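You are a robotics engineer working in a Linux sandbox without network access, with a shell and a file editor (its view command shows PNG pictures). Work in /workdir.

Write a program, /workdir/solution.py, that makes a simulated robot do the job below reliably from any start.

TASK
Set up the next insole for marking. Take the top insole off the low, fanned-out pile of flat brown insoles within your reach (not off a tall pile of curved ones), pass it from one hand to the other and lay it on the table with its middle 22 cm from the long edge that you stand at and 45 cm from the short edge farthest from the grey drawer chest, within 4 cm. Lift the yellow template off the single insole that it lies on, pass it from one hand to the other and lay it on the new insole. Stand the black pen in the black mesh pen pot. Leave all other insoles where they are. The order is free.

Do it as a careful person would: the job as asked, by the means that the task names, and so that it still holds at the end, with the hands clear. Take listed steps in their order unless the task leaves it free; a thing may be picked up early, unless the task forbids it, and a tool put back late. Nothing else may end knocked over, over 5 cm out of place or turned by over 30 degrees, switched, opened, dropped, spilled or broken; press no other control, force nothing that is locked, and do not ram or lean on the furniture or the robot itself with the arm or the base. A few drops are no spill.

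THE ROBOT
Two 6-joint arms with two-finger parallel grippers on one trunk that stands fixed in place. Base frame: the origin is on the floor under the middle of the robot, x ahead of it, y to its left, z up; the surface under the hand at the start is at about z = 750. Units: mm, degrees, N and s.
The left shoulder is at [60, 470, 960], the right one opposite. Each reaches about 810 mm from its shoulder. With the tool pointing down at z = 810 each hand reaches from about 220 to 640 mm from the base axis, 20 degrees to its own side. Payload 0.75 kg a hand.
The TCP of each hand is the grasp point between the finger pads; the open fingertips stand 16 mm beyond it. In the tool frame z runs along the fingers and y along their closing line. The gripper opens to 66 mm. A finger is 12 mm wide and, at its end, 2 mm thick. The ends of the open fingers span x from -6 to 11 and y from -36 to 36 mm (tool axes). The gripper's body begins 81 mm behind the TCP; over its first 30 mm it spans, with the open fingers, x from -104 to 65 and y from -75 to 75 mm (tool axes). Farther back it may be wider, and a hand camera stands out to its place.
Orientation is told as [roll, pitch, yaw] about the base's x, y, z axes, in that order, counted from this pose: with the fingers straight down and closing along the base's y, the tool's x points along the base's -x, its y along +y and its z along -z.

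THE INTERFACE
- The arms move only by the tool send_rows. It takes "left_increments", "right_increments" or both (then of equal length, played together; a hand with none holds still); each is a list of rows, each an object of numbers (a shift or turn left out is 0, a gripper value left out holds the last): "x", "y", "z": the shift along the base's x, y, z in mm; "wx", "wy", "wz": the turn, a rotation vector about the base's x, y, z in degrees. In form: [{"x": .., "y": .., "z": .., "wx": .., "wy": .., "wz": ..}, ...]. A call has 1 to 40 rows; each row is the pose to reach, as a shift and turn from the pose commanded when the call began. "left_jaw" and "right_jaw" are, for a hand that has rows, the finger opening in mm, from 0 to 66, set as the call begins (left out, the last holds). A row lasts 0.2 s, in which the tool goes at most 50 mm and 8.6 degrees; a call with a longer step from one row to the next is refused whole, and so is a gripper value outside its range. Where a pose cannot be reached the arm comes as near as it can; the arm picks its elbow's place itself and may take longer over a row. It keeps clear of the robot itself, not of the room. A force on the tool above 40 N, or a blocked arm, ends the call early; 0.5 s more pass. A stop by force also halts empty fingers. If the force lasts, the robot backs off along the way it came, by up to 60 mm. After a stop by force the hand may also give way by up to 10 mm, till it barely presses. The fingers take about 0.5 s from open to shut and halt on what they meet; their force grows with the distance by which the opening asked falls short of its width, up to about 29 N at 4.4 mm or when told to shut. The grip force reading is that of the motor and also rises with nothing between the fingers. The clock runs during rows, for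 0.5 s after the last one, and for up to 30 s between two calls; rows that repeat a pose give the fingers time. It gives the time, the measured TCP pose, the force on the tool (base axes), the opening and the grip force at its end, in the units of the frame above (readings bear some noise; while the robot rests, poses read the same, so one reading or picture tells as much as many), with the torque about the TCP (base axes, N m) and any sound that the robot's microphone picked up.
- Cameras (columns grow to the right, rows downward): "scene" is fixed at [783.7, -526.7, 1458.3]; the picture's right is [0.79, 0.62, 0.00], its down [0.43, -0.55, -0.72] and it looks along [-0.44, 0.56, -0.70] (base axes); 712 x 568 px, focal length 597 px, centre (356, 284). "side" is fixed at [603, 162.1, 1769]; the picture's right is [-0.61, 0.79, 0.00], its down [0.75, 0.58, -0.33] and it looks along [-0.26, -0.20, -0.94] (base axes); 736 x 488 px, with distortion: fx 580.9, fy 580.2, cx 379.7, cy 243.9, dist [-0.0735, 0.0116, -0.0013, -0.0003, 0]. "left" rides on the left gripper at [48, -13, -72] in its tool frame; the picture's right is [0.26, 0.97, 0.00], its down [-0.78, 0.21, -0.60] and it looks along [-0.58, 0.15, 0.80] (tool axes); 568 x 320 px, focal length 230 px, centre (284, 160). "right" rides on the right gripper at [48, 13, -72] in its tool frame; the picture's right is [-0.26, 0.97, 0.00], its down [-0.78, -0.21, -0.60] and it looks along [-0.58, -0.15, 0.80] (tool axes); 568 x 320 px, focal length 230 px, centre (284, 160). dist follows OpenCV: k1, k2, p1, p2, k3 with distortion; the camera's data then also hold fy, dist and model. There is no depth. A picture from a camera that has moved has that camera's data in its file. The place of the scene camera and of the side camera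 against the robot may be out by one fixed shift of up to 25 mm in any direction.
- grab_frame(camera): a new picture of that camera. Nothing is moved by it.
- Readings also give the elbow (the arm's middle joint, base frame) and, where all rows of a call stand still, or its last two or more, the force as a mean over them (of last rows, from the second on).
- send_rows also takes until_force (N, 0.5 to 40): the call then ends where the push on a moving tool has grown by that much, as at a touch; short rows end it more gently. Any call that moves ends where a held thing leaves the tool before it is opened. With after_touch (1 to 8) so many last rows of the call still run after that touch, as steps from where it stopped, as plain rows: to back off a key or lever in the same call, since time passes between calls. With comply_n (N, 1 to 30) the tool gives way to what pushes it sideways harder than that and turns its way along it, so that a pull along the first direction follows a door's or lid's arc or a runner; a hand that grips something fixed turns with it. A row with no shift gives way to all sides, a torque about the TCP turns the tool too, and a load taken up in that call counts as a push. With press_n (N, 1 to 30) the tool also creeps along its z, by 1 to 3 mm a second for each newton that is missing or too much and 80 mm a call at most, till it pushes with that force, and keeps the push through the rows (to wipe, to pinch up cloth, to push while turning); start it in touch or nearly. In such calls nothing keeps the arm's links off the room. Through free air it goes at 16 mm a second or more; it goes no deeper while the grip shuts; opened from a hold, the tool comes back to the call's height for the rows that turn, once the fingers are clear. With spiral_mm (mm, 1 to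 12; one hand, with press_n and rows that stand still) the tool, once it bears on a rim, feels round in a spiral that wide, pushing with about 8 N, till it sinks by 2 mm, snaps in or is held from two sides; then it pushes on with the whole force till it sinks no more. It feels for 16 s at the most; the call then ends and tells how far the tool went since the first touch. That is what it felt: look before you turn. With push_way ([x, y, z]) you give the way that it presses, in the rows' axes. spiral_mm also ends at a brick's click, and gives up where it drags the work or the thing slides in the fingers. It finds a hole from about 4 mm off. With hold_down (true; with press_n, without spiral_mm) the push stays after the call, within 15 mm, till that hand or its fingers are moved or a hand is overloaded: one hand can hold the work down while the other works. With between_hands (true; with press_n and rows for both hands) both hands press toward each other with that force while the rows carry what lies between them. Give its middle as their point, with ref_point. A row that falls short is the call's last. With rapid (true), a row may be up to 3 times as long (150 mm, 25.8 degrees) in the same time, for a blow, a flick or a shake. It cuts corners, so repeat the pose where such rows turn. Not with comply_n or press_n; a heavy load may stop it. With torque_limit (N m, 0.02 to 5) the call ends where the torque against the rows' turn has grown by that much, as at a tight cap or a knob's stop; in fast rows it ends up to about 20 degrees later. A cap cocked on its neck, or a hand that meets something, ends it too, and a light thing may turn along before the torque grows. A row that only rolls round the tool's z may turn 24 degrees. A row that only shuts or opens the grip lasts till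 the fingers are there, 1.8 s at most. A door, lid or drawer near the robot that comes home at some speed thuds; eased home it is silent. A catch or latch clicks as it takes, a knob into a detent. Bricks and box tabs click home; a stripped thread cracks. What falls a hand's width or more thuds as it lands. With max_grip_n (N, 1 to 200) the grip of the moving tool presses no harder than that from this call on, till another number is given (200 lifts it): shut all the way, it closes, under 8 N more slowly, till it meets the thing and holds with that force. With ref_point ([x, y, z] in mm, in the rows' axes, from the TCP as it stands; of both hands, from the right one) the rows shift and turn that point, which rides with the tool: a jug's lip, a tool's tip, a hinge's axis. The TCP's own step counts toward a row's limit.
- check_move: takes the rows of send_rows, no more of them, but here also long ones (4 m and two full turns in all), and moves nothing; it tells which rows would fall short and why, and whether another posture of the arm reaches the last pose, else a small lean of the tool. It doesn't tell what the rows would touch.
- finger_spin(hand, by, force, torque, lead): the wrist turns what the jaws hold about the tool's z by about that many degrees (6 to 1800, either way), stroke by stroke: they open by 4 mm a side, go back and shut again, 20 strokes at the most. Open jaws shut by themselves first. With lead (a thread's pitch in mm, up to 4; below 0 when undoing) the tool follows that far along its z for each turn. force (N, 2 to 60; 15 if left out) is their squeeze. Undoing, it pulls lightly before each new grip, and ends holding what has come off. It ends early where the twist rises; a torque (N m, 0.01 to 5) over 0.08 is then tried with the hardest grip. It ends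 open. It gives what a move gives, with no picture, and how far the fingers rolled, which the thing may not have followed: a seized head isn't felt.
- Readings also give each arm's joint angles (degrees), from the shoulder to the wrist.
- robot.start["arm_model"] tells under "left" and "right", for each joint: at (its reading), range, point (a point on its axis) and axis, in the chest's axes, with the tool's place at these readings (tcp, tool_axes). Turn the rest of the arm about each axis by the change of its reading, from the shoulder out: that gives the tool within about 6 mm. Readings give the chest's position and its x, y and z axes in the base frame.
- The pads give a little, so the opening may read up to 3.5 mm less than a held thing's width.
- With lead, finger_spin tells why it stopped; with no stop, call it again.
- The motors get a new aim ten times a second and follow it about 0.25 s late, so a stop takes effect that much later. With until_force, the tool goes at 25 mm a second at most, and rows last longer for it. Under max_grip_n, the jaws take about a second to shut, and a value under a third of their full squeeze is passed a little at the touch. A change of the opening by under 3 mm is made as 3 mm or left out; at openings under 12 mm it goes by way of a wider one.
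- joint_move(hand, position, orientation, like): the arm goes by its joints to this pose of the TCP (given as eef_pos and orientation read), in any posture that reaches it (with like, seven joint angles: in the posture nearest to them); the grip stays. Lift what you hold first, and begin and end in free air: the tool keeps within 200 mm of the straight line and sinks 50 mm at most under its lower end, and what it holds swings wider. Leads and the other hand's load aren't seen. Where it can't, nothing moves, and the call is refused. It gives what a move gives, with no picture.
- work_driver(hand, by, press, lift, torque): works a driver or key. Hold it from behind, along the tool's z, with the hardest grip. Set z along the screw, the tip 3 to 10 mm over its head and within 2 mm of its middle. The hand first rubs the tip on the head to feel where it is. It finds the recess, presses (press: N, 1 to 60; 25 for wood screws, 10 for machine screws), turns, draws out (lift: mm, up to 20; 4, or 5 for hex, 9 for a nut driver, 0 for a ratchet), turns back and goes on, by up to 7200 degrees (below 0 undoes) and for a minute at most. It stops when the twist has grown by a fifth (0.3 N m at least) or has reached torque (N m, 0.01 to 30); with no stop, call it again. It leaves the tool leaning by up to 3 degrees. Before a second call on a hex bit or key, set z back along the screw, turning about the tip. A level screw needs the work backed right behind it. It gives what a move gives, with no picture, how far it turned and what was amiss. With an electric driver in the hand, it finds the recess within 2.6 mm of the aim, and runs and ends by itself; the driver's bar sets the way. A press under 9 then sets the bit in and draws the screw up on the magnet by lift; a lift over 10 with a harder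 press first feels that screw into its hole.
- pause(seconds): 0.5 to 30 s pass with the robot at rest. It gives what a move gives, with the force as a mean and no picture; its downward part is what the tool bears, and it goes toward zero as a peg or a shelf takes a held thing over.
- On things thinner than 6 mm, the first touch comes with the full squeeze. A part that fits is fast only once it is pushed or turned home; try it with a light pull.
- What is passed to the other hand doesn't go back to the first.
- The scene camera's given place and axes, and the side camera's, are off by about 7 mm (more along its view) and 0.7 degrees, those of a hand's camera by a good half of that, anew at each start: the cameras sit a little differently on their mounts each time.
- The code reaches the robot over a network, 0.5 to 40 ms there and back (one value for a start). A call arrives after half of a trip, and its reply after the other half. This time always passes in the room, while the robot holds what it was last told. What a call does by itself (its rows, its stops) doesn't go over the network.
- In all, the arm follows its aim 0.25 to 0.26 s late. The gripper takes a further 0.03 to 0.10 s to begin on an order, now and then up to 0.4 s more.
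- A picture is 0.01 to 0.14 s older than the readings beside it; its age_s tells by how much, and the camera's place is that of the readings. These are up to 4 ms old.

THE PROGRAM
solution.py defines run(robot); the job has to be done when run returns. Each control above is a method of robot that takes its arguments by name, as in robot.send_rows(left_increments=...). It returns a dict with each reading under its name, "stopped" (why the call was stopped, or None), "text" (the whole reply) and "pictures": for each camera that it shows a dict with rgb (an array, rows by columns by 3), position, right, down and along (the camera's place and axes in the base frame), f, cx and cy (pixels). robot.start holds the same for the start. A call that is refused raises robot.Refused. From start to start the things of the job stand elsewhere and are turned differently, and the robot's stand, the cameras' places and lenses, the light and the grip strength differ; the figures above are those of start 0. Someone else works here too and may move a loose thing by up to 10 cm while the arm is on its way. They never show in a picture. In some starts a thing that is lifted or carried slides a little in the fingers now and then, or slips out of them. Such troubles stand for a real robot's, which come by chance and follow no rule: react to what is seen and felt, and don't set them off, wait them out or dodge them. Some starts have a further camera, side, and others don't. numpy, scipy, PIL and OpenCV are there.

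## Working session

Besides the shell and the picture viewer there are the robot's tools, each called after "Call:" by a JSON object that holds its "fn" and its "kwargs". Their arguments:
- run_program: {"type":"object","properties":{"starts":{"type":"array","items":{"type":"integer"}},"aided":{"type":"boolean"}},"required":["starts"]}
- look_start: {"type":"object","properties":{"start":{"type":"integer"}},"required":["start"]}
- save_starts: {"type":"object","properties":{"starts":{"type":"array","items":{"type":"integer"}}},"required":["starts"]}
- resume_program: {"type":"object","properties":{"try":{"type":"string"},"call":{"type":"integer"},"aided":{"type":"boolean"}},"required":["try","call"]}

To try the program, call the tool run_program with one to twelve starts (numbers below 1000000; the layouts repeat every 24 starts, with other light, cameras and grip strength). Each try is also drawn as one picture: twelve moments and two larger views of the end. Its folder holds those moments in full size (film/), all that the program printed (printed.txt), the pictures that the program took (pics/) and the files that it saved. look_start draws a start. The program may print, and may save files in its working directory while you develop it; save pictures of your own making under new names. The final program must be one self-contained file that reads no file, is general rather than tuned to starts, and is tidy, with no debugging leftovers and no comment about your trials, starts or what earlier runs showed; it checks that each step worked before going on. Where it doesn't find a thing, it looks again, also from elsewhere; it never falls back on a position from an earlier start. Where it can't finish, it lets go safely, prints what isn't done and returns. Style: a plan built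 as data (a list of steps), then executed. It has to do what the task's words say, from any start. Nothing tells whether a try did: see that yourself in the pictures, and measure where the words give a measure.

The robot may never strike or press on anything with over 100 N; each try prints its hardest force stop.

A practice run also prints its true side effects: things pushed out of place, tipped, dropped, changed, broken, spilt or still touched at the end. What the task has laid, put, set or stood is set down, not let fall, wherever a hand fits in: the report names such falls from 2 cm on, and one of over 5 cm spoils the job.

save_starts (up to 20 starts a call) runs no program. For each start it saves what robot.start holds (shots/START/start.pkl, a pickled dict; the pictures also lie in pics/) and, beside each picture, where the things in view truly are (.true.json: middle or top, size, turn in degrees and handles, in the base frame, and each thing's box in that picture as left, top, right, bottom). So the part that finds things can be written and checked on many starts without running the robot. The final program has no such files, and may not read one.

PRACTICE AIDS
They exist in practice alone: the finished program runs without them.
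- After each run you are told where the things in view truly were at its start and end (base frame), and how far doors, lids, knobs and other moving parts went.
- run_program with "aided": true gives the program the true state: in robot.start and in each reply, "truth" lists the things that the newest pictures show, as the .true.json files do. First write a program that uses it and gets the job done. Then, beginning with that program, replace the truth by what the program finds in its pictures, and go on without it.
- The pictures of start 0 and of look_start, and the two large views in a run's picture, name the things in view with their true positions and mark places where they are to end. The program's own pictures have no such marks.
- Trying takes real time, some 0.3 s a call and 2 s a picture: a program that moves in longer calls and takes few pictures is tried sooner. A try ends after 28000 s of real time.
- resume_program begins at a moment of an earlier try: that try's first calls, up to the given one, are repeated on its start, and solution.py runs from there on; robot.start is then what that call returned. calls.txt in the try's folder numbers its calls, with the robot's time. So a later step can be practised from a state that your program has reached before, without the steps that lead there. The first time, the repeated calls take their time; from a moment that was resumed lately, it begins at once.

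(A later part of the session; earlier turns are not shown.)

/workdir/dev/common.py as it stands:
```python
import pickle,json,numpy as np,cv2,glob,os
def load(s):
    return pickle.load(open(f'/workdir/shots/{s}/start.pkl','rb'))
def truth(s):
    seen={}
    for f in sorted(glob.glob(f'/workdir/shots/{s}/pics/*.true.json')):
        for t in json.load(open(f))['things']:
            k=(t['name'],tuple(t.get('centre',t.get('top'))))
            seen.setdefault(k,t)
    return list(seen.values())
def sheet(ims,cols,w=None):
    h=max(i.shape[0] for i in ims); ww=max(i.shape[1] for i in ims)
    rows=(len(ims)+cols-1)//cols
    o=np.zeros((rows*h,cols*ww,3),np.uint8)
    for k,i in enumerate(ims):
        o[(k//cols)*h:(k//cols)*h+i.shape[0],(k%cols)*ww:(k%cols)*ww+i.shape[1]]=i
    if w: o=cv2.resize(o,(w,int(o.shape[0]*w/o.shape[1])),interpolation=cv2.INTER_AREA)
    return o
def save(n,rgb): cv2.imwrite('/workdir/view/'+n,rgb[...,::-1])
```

View /workdir/view/scene0.png

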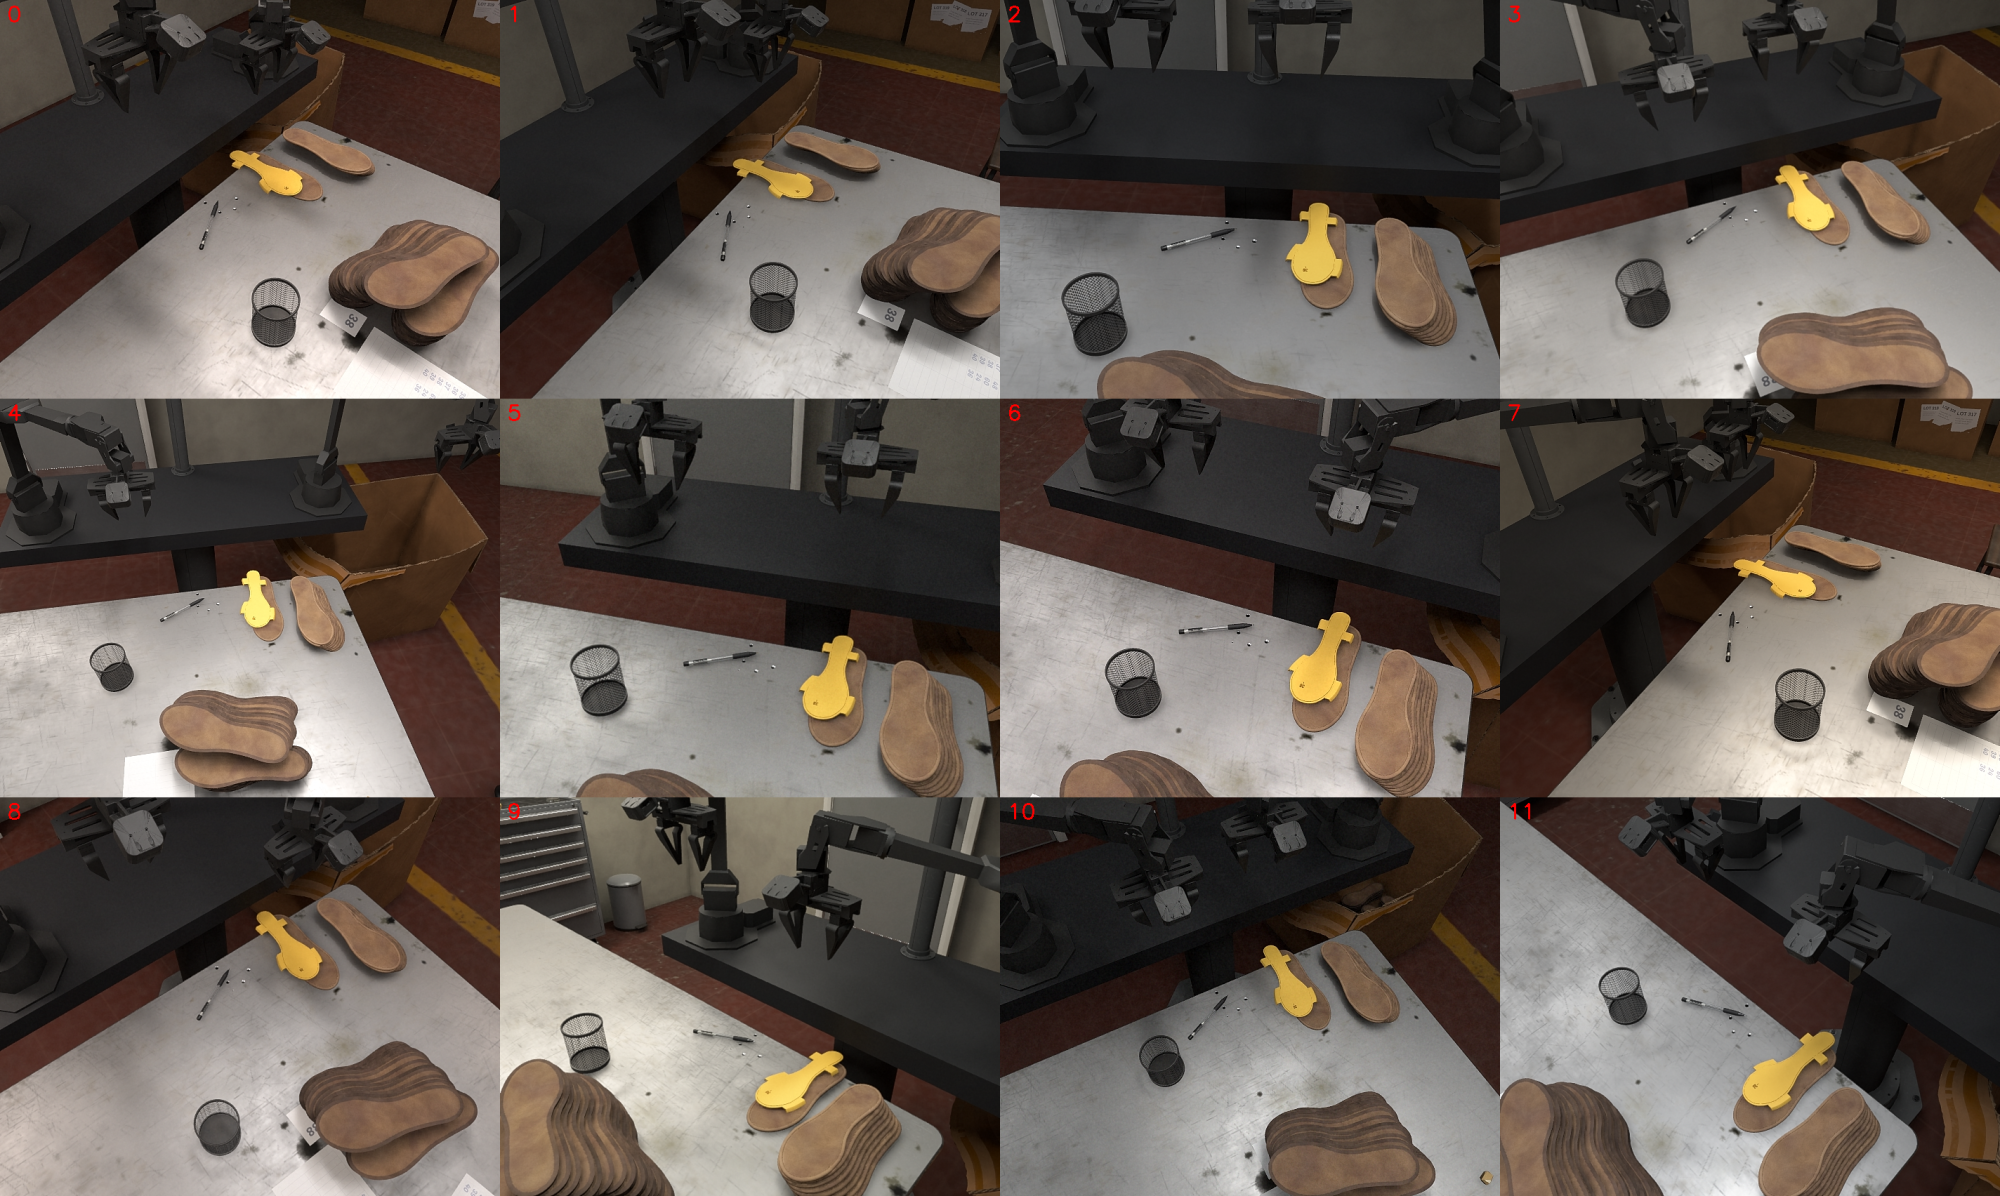

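View /workdir/view/scene1.png

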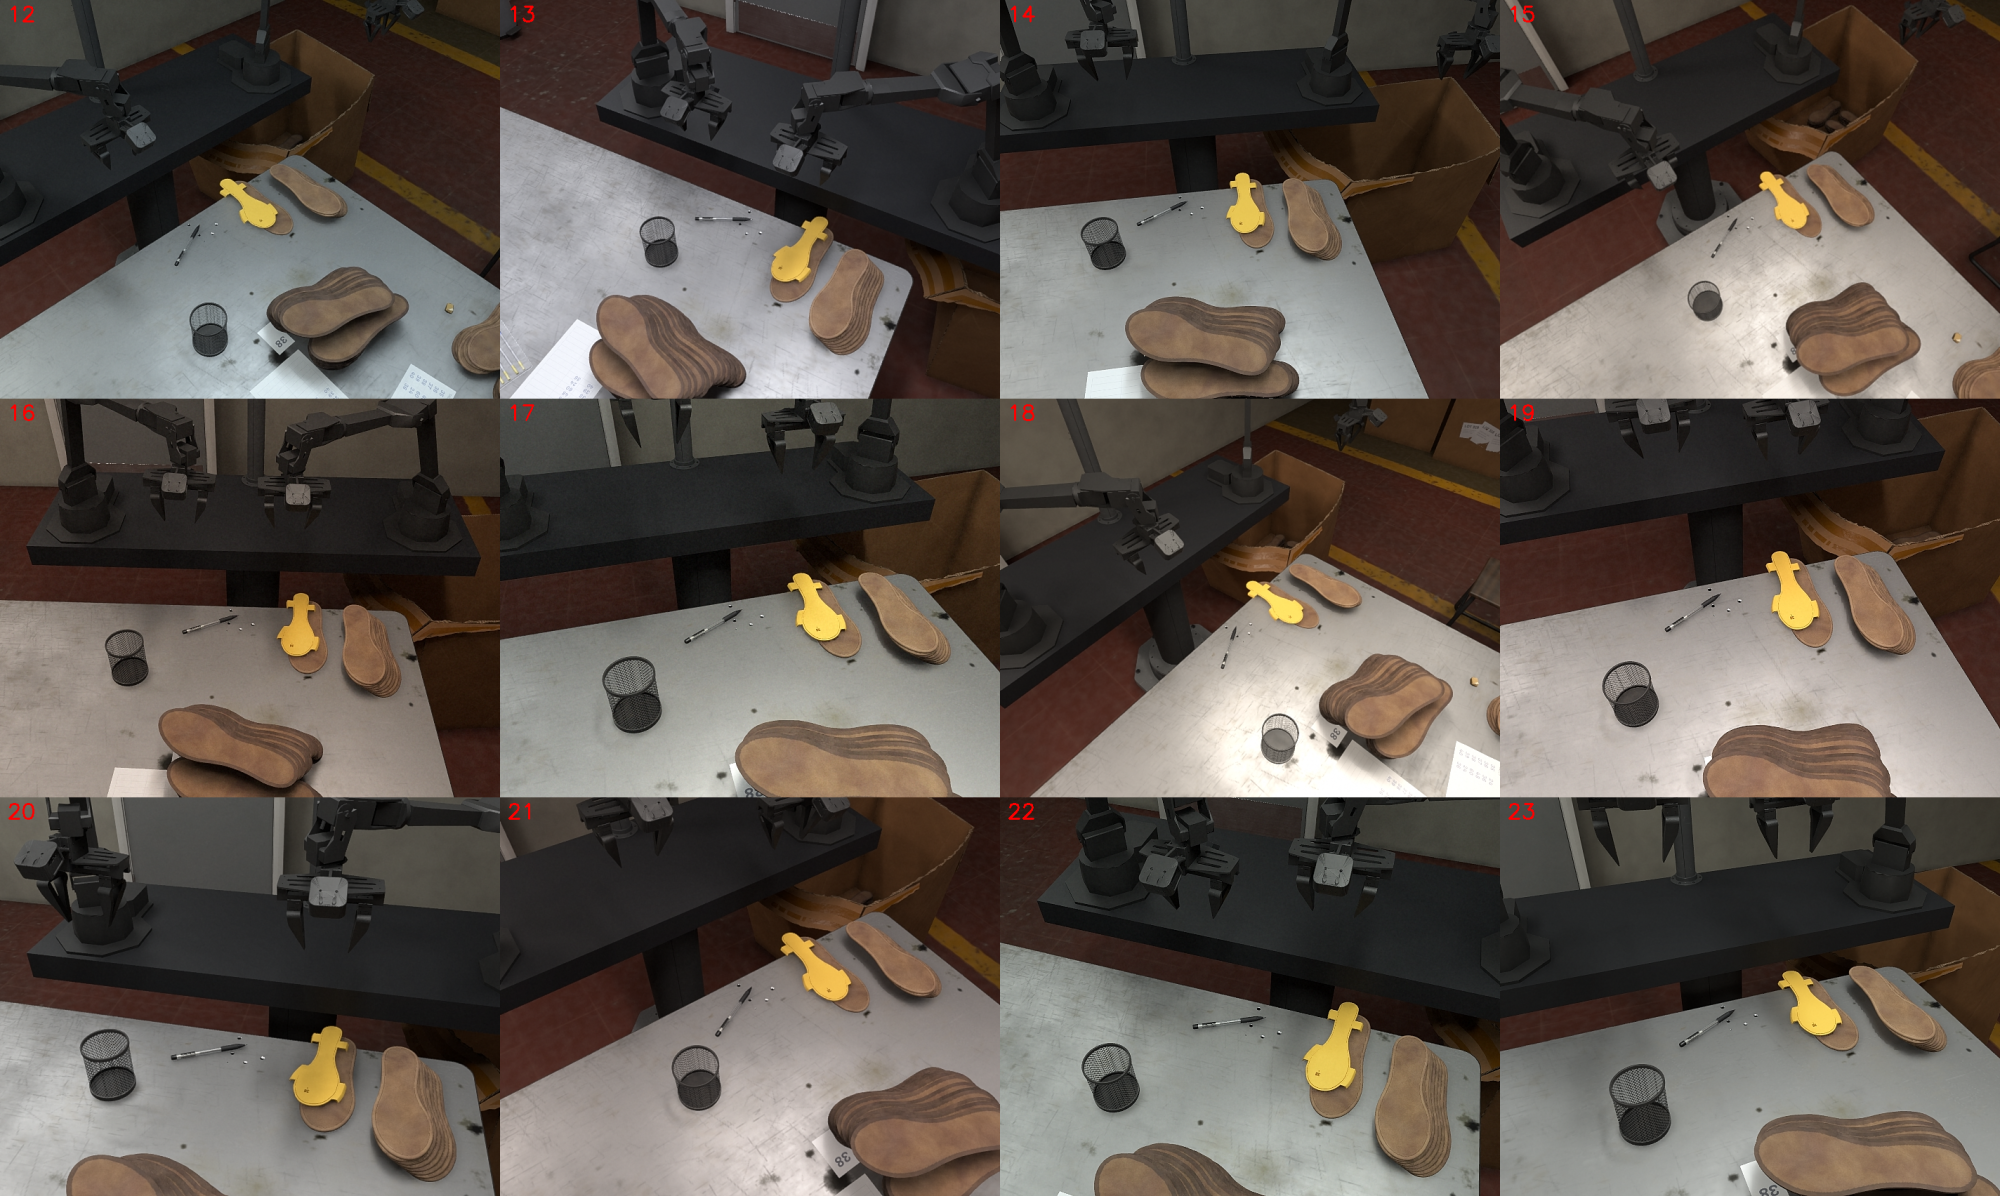

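```bash
cd /workdir/dev; cat >> common.py <<'E'
def proj(p,X):
    X=np.asarray(X,float)-p['position']
    x=X@p['right']/(X@p['along']); y=X@p['down']/(X@p['along'])
    if 'dist' in p:
        k1,k2,p1,p2,k3=p['dist']; r2=x*x+y*y; g=1+k1*r2+k2*r2*r2+k3*r2**3
        x,y=x*g+2*p1*x*y+p2*(r2+2*x*x), y*g+p1*(r2+2*y*y)+2*p2*x*y
    return np.stack([p['f']*x+p['cx'],p.get('fy',p['f'])*y+p['cy']],-1)
def ortho(p,x0,x1,y0,y1,z,res=1.0):
    # picture: up = +x, left = +y
    xs=np.arange(x1,x0,-res); ys=np.arange(y1,y0,-res)
    X,Y=np.meshgrid(xs,ys,indexing='ij')
    uv=proj(p,np.stack([X,Y,np.full_like(X,z)],-1)).astype(np.float32)
    return cv2.remap(p['rgb'],uv[...,0],uv[...,1],cv2.INTER_CUBIC)
E
python3 -c "
from common import *
ims=[]
for s,c in [(20,'scene'),(9,'scene'),(0,'scene'),(22,'scene'),(11,'scene'),(1,'scene')]:
    p=load(s)['pictures'][c]; T=truth(s)
    t=[t for t in T if t['name']=='right insole'][0]['centre']
    u=proj(p,np.array(t)+[-40,-60,-20]).astype(int)
    im=cv2.getRectSubPix(p['rgb'],(300,260),(float(u[0]),float(u[1])))
    ims.append(cv2.resize(im,None,fx=2.2,fy=2.2,interpolation=cv2.INTER_CUBIC))
save('z.png',sheet(ims,3))
"
```

```text
(no output)
```

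View /workdir/view/z.png

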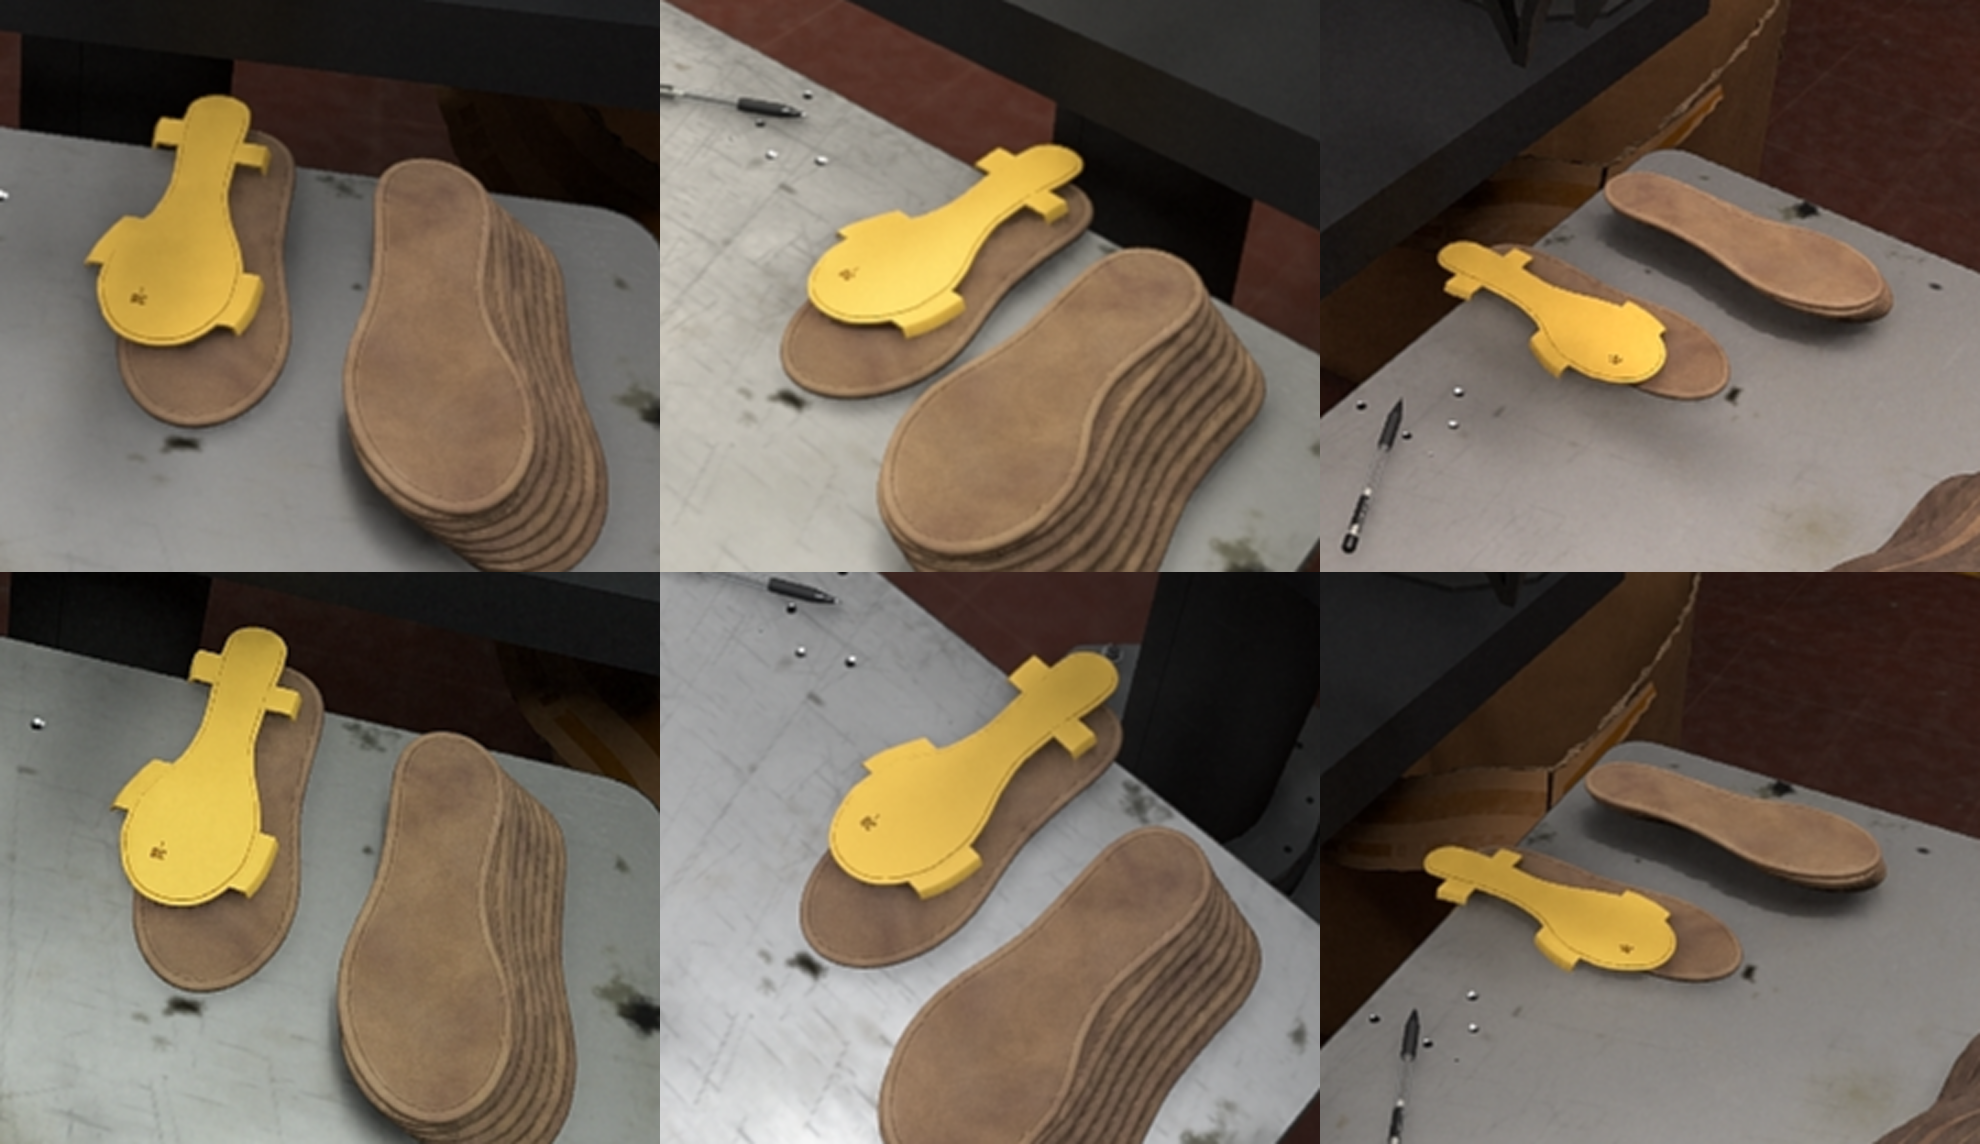

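View /workdir/view/side0.png

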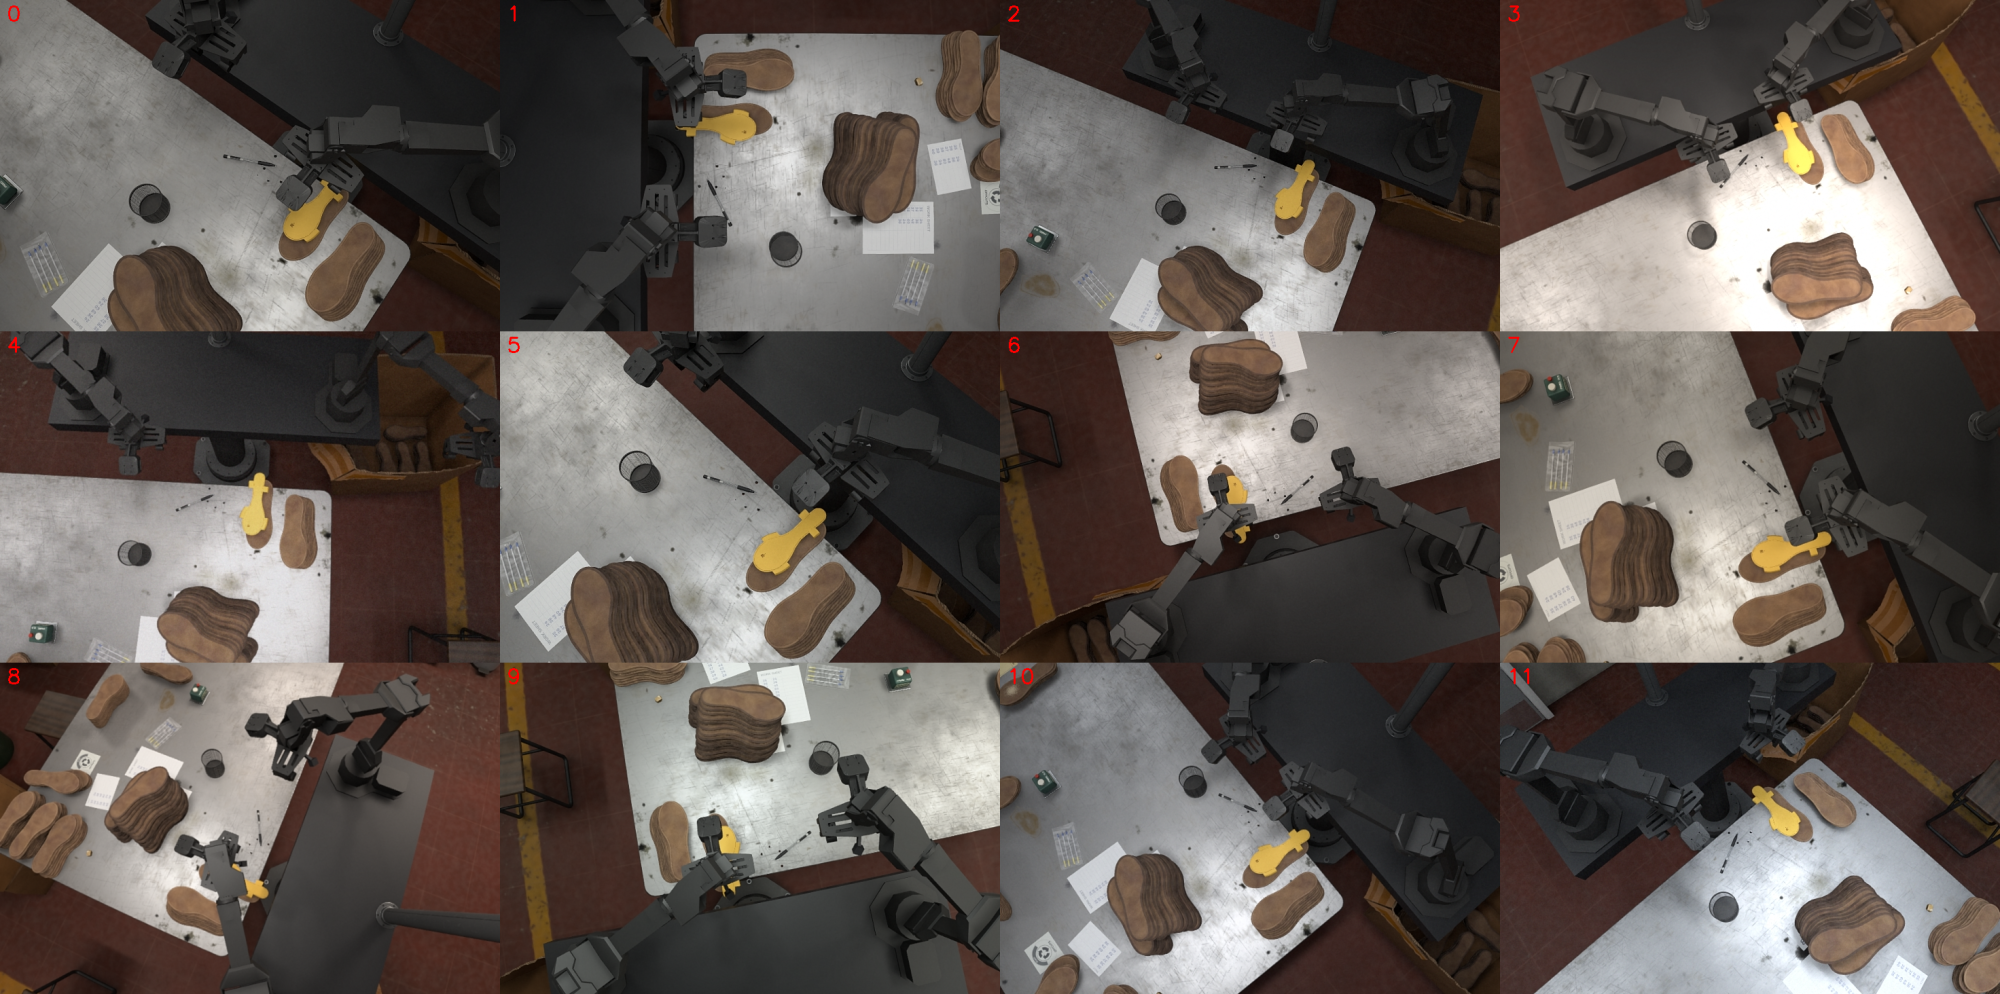

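```bash
cd /workdir/dev; python3 -c "
from common import *
ims=[]
for s,c,z in [(20,'scene',797),(22,'scene',797),(5,'side',797),(20,'scene',765),(22,'scene',765),(5,'side',765)]:
    p=load(s)['pictures'][c]; T=truth(s)
    t=np.array([t for t in T if t['name']=='right insole'][0]['centre'])
    x0,x1,y0,y1=t[0]-240,t[0]+160,t[1]-240,t[1]+160
    im=ortho(p,x0,x1,y0,y1,z,0.6)
    for g in range(-200,161,50):
        cv2.line(im,(0,int((160-g)/.6)),(im.shape[1],int((160-g)/.6)),(0,0,255) if g else (255,0,0),1)
        cv2.line(im,(int((160-g)/.6),0),(int((160-g)/.6),im.shape[0]),(0,0,255) if g else (255,0,0),1)
    ims.append(im)
save('z.png',sheet(ims,3))
"
```

```text
(no output)
```

View /workdir/view/z.png

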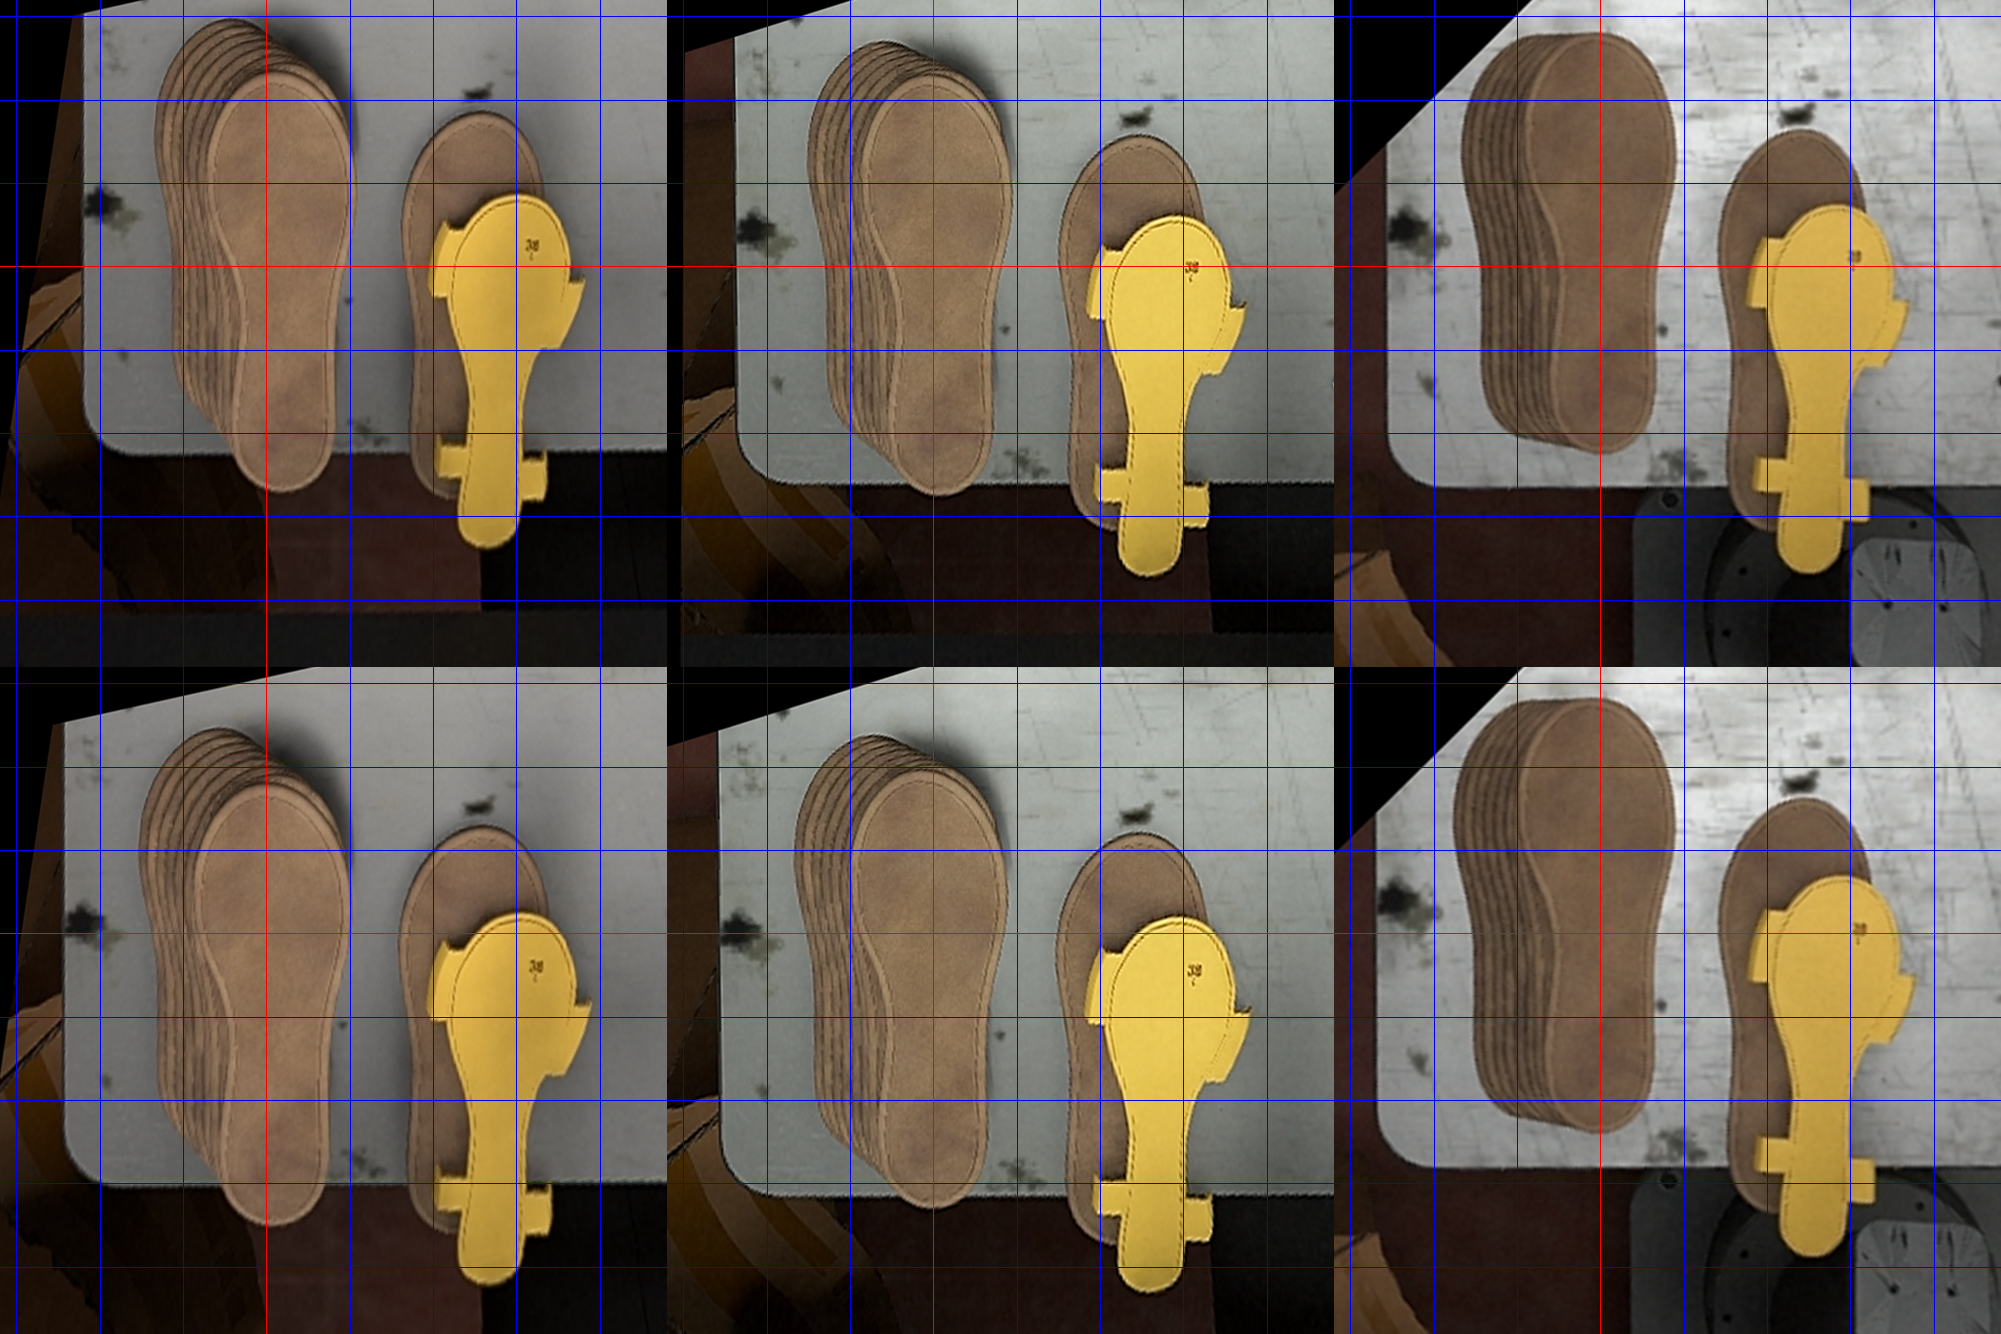

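```bash
cd /workdir/dev; cat > xlib.py <<'E'
import numpy as np, pickle, time
from scipy.spatial.transform import Rotation as Rot
R0=np.diag([-1.,1,-1])
def rot(v): return Rot.from_rotvec(np.radians(np.asarray(v,float))).as_matrix()
def rotvec(R): return np.degrees(Rot.from_matrix(R).as_rotvec())
def Rof(rpy): return Rot.from_euler('xyz',rpy,degrees=True).as_matrix()@R0
class X:
    def __init__(s,robot):
        s.r=robot; s.last=robot.start; s.log=[]; s.cmd={h:s.pose(h) for h in('left','right')}
    def pose(s,h): return np.array(s.last[h+'_eef_pos'],float),Rof(s.last[h+'_orientation'])
    def rec(s,tag,o):
        s.log.append((tag,{k:v for k,v in o.items() if k!='pictures'},{h:s.cmd[h] for h in s.cmd}))
    def rows(s,dp,dw,step=30,ang=6,hold=2):
        n=max(1,int(np.ceil(max(np.linalg.norm(dp)/step,np.linalg.norm(dw)/ang))))
        fr=[(i+1)/n for i in range(n)]+[1]*hold
        return [dict(zip(('x','y','z','wx','wy','wz'),map(float,np.r_[dp*f,dw*f]))) for f in fr]
    def by(s,h,dp=(0,0,0),dw=(0,0,0),jaw=None,step=30,ang=6,hold=2,tag='',**kw):
        dp=np.array(dp,float);dw=np.array(dw,float)
        a={h+'_increments':s.rows(dp,dw,step,ang,hold)}
        if jaw is not None:a[h+'_jaw']=jaw
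        o=s.r.send_rows(**a,**kw); s.last=o
        s.cmd[h]=(s.cmd[h][0]+dp,rot(dw)@s.cmd[h][1]); s.rec(tag,o)
        p,R=s.pose(h)
        print(f"{tag:10s} {h} t={o['t']:.1f} p={p} rpy={o[h+'_orientation']} err={np.round(p-s.cmd[h][0],1)} {np.round(rotvec(R@s.cmd[h][1].T),1)} F={o[h+'_force']} open={o[h+'_opening']} g={o[h+'_grasp_force']} stop={o['stopped']}")
        return o
    def to(s,h,p,R,**kw):
        return s.by(h,np.array(p,float)-s.cmd[h][0],rotvec(R@s.cmd[h][1].T),**kw)
    def fix(s,h,p,R,**kw):
        q,Q=s.pose(h); return s.by(h,np.array(p,float)-q,rotvec(R@Q.T),**kw)
    def grab(s,c,tag=''):
        o=s.r.grab_frame(camera=c); s.log.append((tag,o,dict(s.cmd))); return o
    def done(s): pickle.dump(s.log,open('log.pkl','wb'))
def thing(o,name): return [t for t in o['truth'] if t['name']==name][0]
E
cat > e1.py <<'E'
def run(robot):
    x=X(robot)
    print(type(robot.start['truth']), [m for m in dir(robot) if not m.startswith('_')])
    c=np.array(thing(robot.start,'right insole')['centre'])
    t=np.array(thing(robot.start,'left marking template')['centre'])
    D=Rof([0,0,0])
    o=x.by('left',tag='still'); print(o['text']); print(list(o), list(o.get('pictures',{})))
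    for z in (200,120,70,35):
        x.to('left',c+[-35,0,z],D,tag=f'z{z}')
        o=x.grab('left',f'z{z}')
    print(o['text'],list(o))
    x.grab('scene')
    p=c+[-35,0,35]
    for i in range(3): x.fix('left',p,D,tag='fix')
    x.grab('left')
    for d in (1,1,1,1,1,1,-1,-1,-1,-1,-1,-1,-1,-1): x.by('left',(0,d,0),tag=f'dy{d}')
    x.by('left',(0,0,60),jaw=30,tag='jaw30'); x.grab('left')
    x.by('left',jaw=0,tag='jaw0'); x.grab('left')
    x.by('left',jaw=66)
    for z in (150,80,40):
        x.to('left',t+[-20,0,z+30],D,tag=f't{z}'); x.grab('left')
    x.grab('scene')
    x.done()
E
cat xlib.py e1.py > ../solution.py
```

```text
(no output)
```

Call:
{"fn": "run_program", "kwargs": {"starts": [6], "aided": true}}

```text
start 6: the program ran to its end; ended at 36 s after 40 calls; force stops 0; side effects: none; picture: runs/003_start6/film.png
truly, at the start (base frame, mm): right insole middle [460.0, 261.0, 796.0], turned 0.0 degrees; table marking spot top [550.0, -20.0, 750.0], turned -90.0 degrees; left marking template middle [365.0, 125.0, 759.0], turned -5.0 degrees; pen middle [374.0, -92.0, 755.0], turned -63.0 degrees; pen pot middle [566.0, -165.0, 799.0], turned -8.0 degrees; left insole middle [401.0, 147.0, 755.0], turned -3.0 degrees; left insole middle [460.0, 264.0, 790.0], turned 0.0 degrees; left insole middle [460.0, 269.0, 784.0], turned 0.0 degrees; left insole middle [460.0, 276.0, 778.0], turned 0.0 degrees; left insole middle [460.0, 283.0, 773.0], turned 0.0 degrees; left insole middle [460.0, 290.0, 767.0], turned 0.0 degrees; left insole middle [460.0, 297.0, 761.0], turned 0.0 degrees; left insole middle [460.0, 304.0, 756.0], turned 0.0 degrees
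truly, at the end (base frame, mm): right insole middle [460.0, 261.0, 796.0], turned 0.0 degrees; table marking spot top [550.0, -20.0, 750.0], turned -90.0 degrees; left marking template middle [365.0, 125.0, 759.0], turned -5.0 degrees; pen middle [374.0, -92.0, 755.0], turned -63.0 degrees; pen pot middle [566.0, -165.0, 799.0], turned -8.0 degrees; left insole middle [401.0, 147.0, 755.0], turned -3.0 degrees; left insole middle [460.0, 264.0, 790.0], turned 0.0 degrees; left insole middle [460.0, 269.0, 784.0], turned 0.0 degrees; left insole middle [460.0, 276.0, 778.0], turned 0.0 degrees; left insole middle [460.0, 283.0, 773.0], turned 0.0 degrees; left insole middle [460.0, 290.0, 767.0], turned 0.0 degrees; left insole middle [460.0, 297.0, 761.0], turned 0.0 degrees; left insole middle [460.0, 304.0, 756.0], turned 0.0 degrees; wedge insole middle [722.0, 29.0, 774.0], turned -98.0 degrees; wedge insole middle [719.0, 30.0, 759.0], turned -97.0 degrees; wedge insole middle [726.0, 18.0, 790.0], turned -100.0 degrees
] rpy=[0.0, -0.2, -0.1] err=[-3.4  0.8  3.1] [-0.5  0.2 -0. ] F=[1.0, -0.8, 3.4] open=66.0 g=0.1 stop=None
dy1        left t=16.7 p=[425.6 260.7 829.6] rpy=[0.0, -0.2, -0.1] err=[-3.   0.5  3. ] [-0.5  0.2 -0. ] F=[1.4, -2.9, 2.6] open=66.0 g=0.2 stop=None
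dy1        left t=17.8 p=[425.8 261.7 829.1] rpy=[0.0, -0.3, -0.1] err=[-2.8  0.5  2.5] [-0.5  0.1 -0. ] F=[3.2, -3.1, 3.2] open=66.0 g=0.0 stop=None
dy-1       left t=18.9 p=[425.7 261.8 828.9] rpy=[0.0, -0.3, -0.1] err=[-2.9  1.6  2.3] [-0.5  0.1 -0. ] F=[2.9, -1.7, 2.8] open=66.0 g=0.1 stop=None
dy-1       left t=20.1 p=[425.6 261.8 828.8] rpy=[0.0, -0.3, -0.1] err=[-3.   2.6  2.2] [-0.5  0.1 -0. ] F=[-0.6, 0.7, 2.7] open=66.0 g=0.0 stop=None
dy-1       left t=21.2 p=[425.7 261.7 828.8] rpy=[0.0, -0.3, -0.1] err=[-2.9  3.5  2.2] [-0.5  0.1 -0. ] F=[-5.0, 3.4, 2.1] open=66.0 g=0.0 stop=None
dy-1       left t=22.3 p=[425.7 261.  828.7] rpy=[0.0, -0.3, -0.1] err=[-2.9  3.8  2.1] [-0.5  0.1 -0. ] F=[-9.6, 7.3, 0.1] open=66.0 g=0.0 stop=None
dy-1       left t=23.5 p=[425.2 259.9 828.9] rpy=[0.0, -0.3, -0.1] err=[-3.4  3.7  2.3] [-0.5  0.1 -0. ] F=[-6.6, 4.9, 0.6] open=66.0 g=0.0 stop=None
dy-1       left t=24.6 p=[425.  259.1 829. ] rpy=[0.0, -0.3, -0.1] err=[-3.6  3.9  2.4] [-0.5  0.1 -0. ] F=[-9.9, 6.2, 0.7] open=66.0 g=0.1 stop=None
dy-1       left t=25.7 p=[425.2 258.6 829. ] rpy=[0.0, -0.3, -0.1] err=[-3.4  4.4  2.4] [-0.5  0.1 -0. ] F=[-10.7, 8.2, 0.8] open=66.0 g=0.0 stop=None
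dy-1       left t=26.9 p=[424.7 257.6 829.1] rpy=[0.0, -0.3, -0.1] err=[-3.9  4.4  2.5] [-0.5  0.1 -0. ] F=[-12.2, 7.3, 0.3] open=66.0 g=0.1 stop=None
jaw30      left t=28.2 p=[423.8 257.2 876.8] rpy=[1.0, 1.4, 0.0] err=[-4.8  4.  -9.8] [0.5 1.8 0.1] F=[-1.9, 1.5, -8.4] open=30.0 g=0.0 stop=None
jaw0       left t=29.5 p=[424.9 256.9 879.2] rpy=[0.7, 1.0, 0.0] err=[-3.7  3.7 -7.4] [0.2 1.4 0.1] F=[3.4, -2.6, -7.2] open=0.0 g=22.4 stop=None
           left t=31.1 p=[425.1 256.9 879.7] rpy=[0.7, 0.9, 0.0] err=[-3.5  3.7 -6.9] [0.2 1.3 0.1] F=[4.9, -3.1, -4.7] open=66.0 g=0.1 stop=None
t150       left t=33.2 p=[344.8 129.  938.2] rpy=[0.3, 0.0, -0.1] err=[-0.2  4.  -0.8] [ 0.3 -0.  -0.1] F=[-7.1, 10.5, -5.5] open=66.0 g=0.1 stop=None
t80        left t=34.8 p=[344.3 127.  877.2] rpy=[-0.4, -0.6, -0.2] err=[-0.7  2.   8.2] [-0.4 -0.6 -0.2] F=[2.1, -2.5, 6.2] open=66.0 g=0.0 stop=None
t40        left t=36.1 p=[344.7 126.7 837.7] rpy=[-0.5, -0.6, -0.1] err=[-0.3  1.7  8.7] [-0.5 -0.6 -0.1] F=[2.7, -3.7, 6.4] open=66.0 g=0.1 stop=None
```

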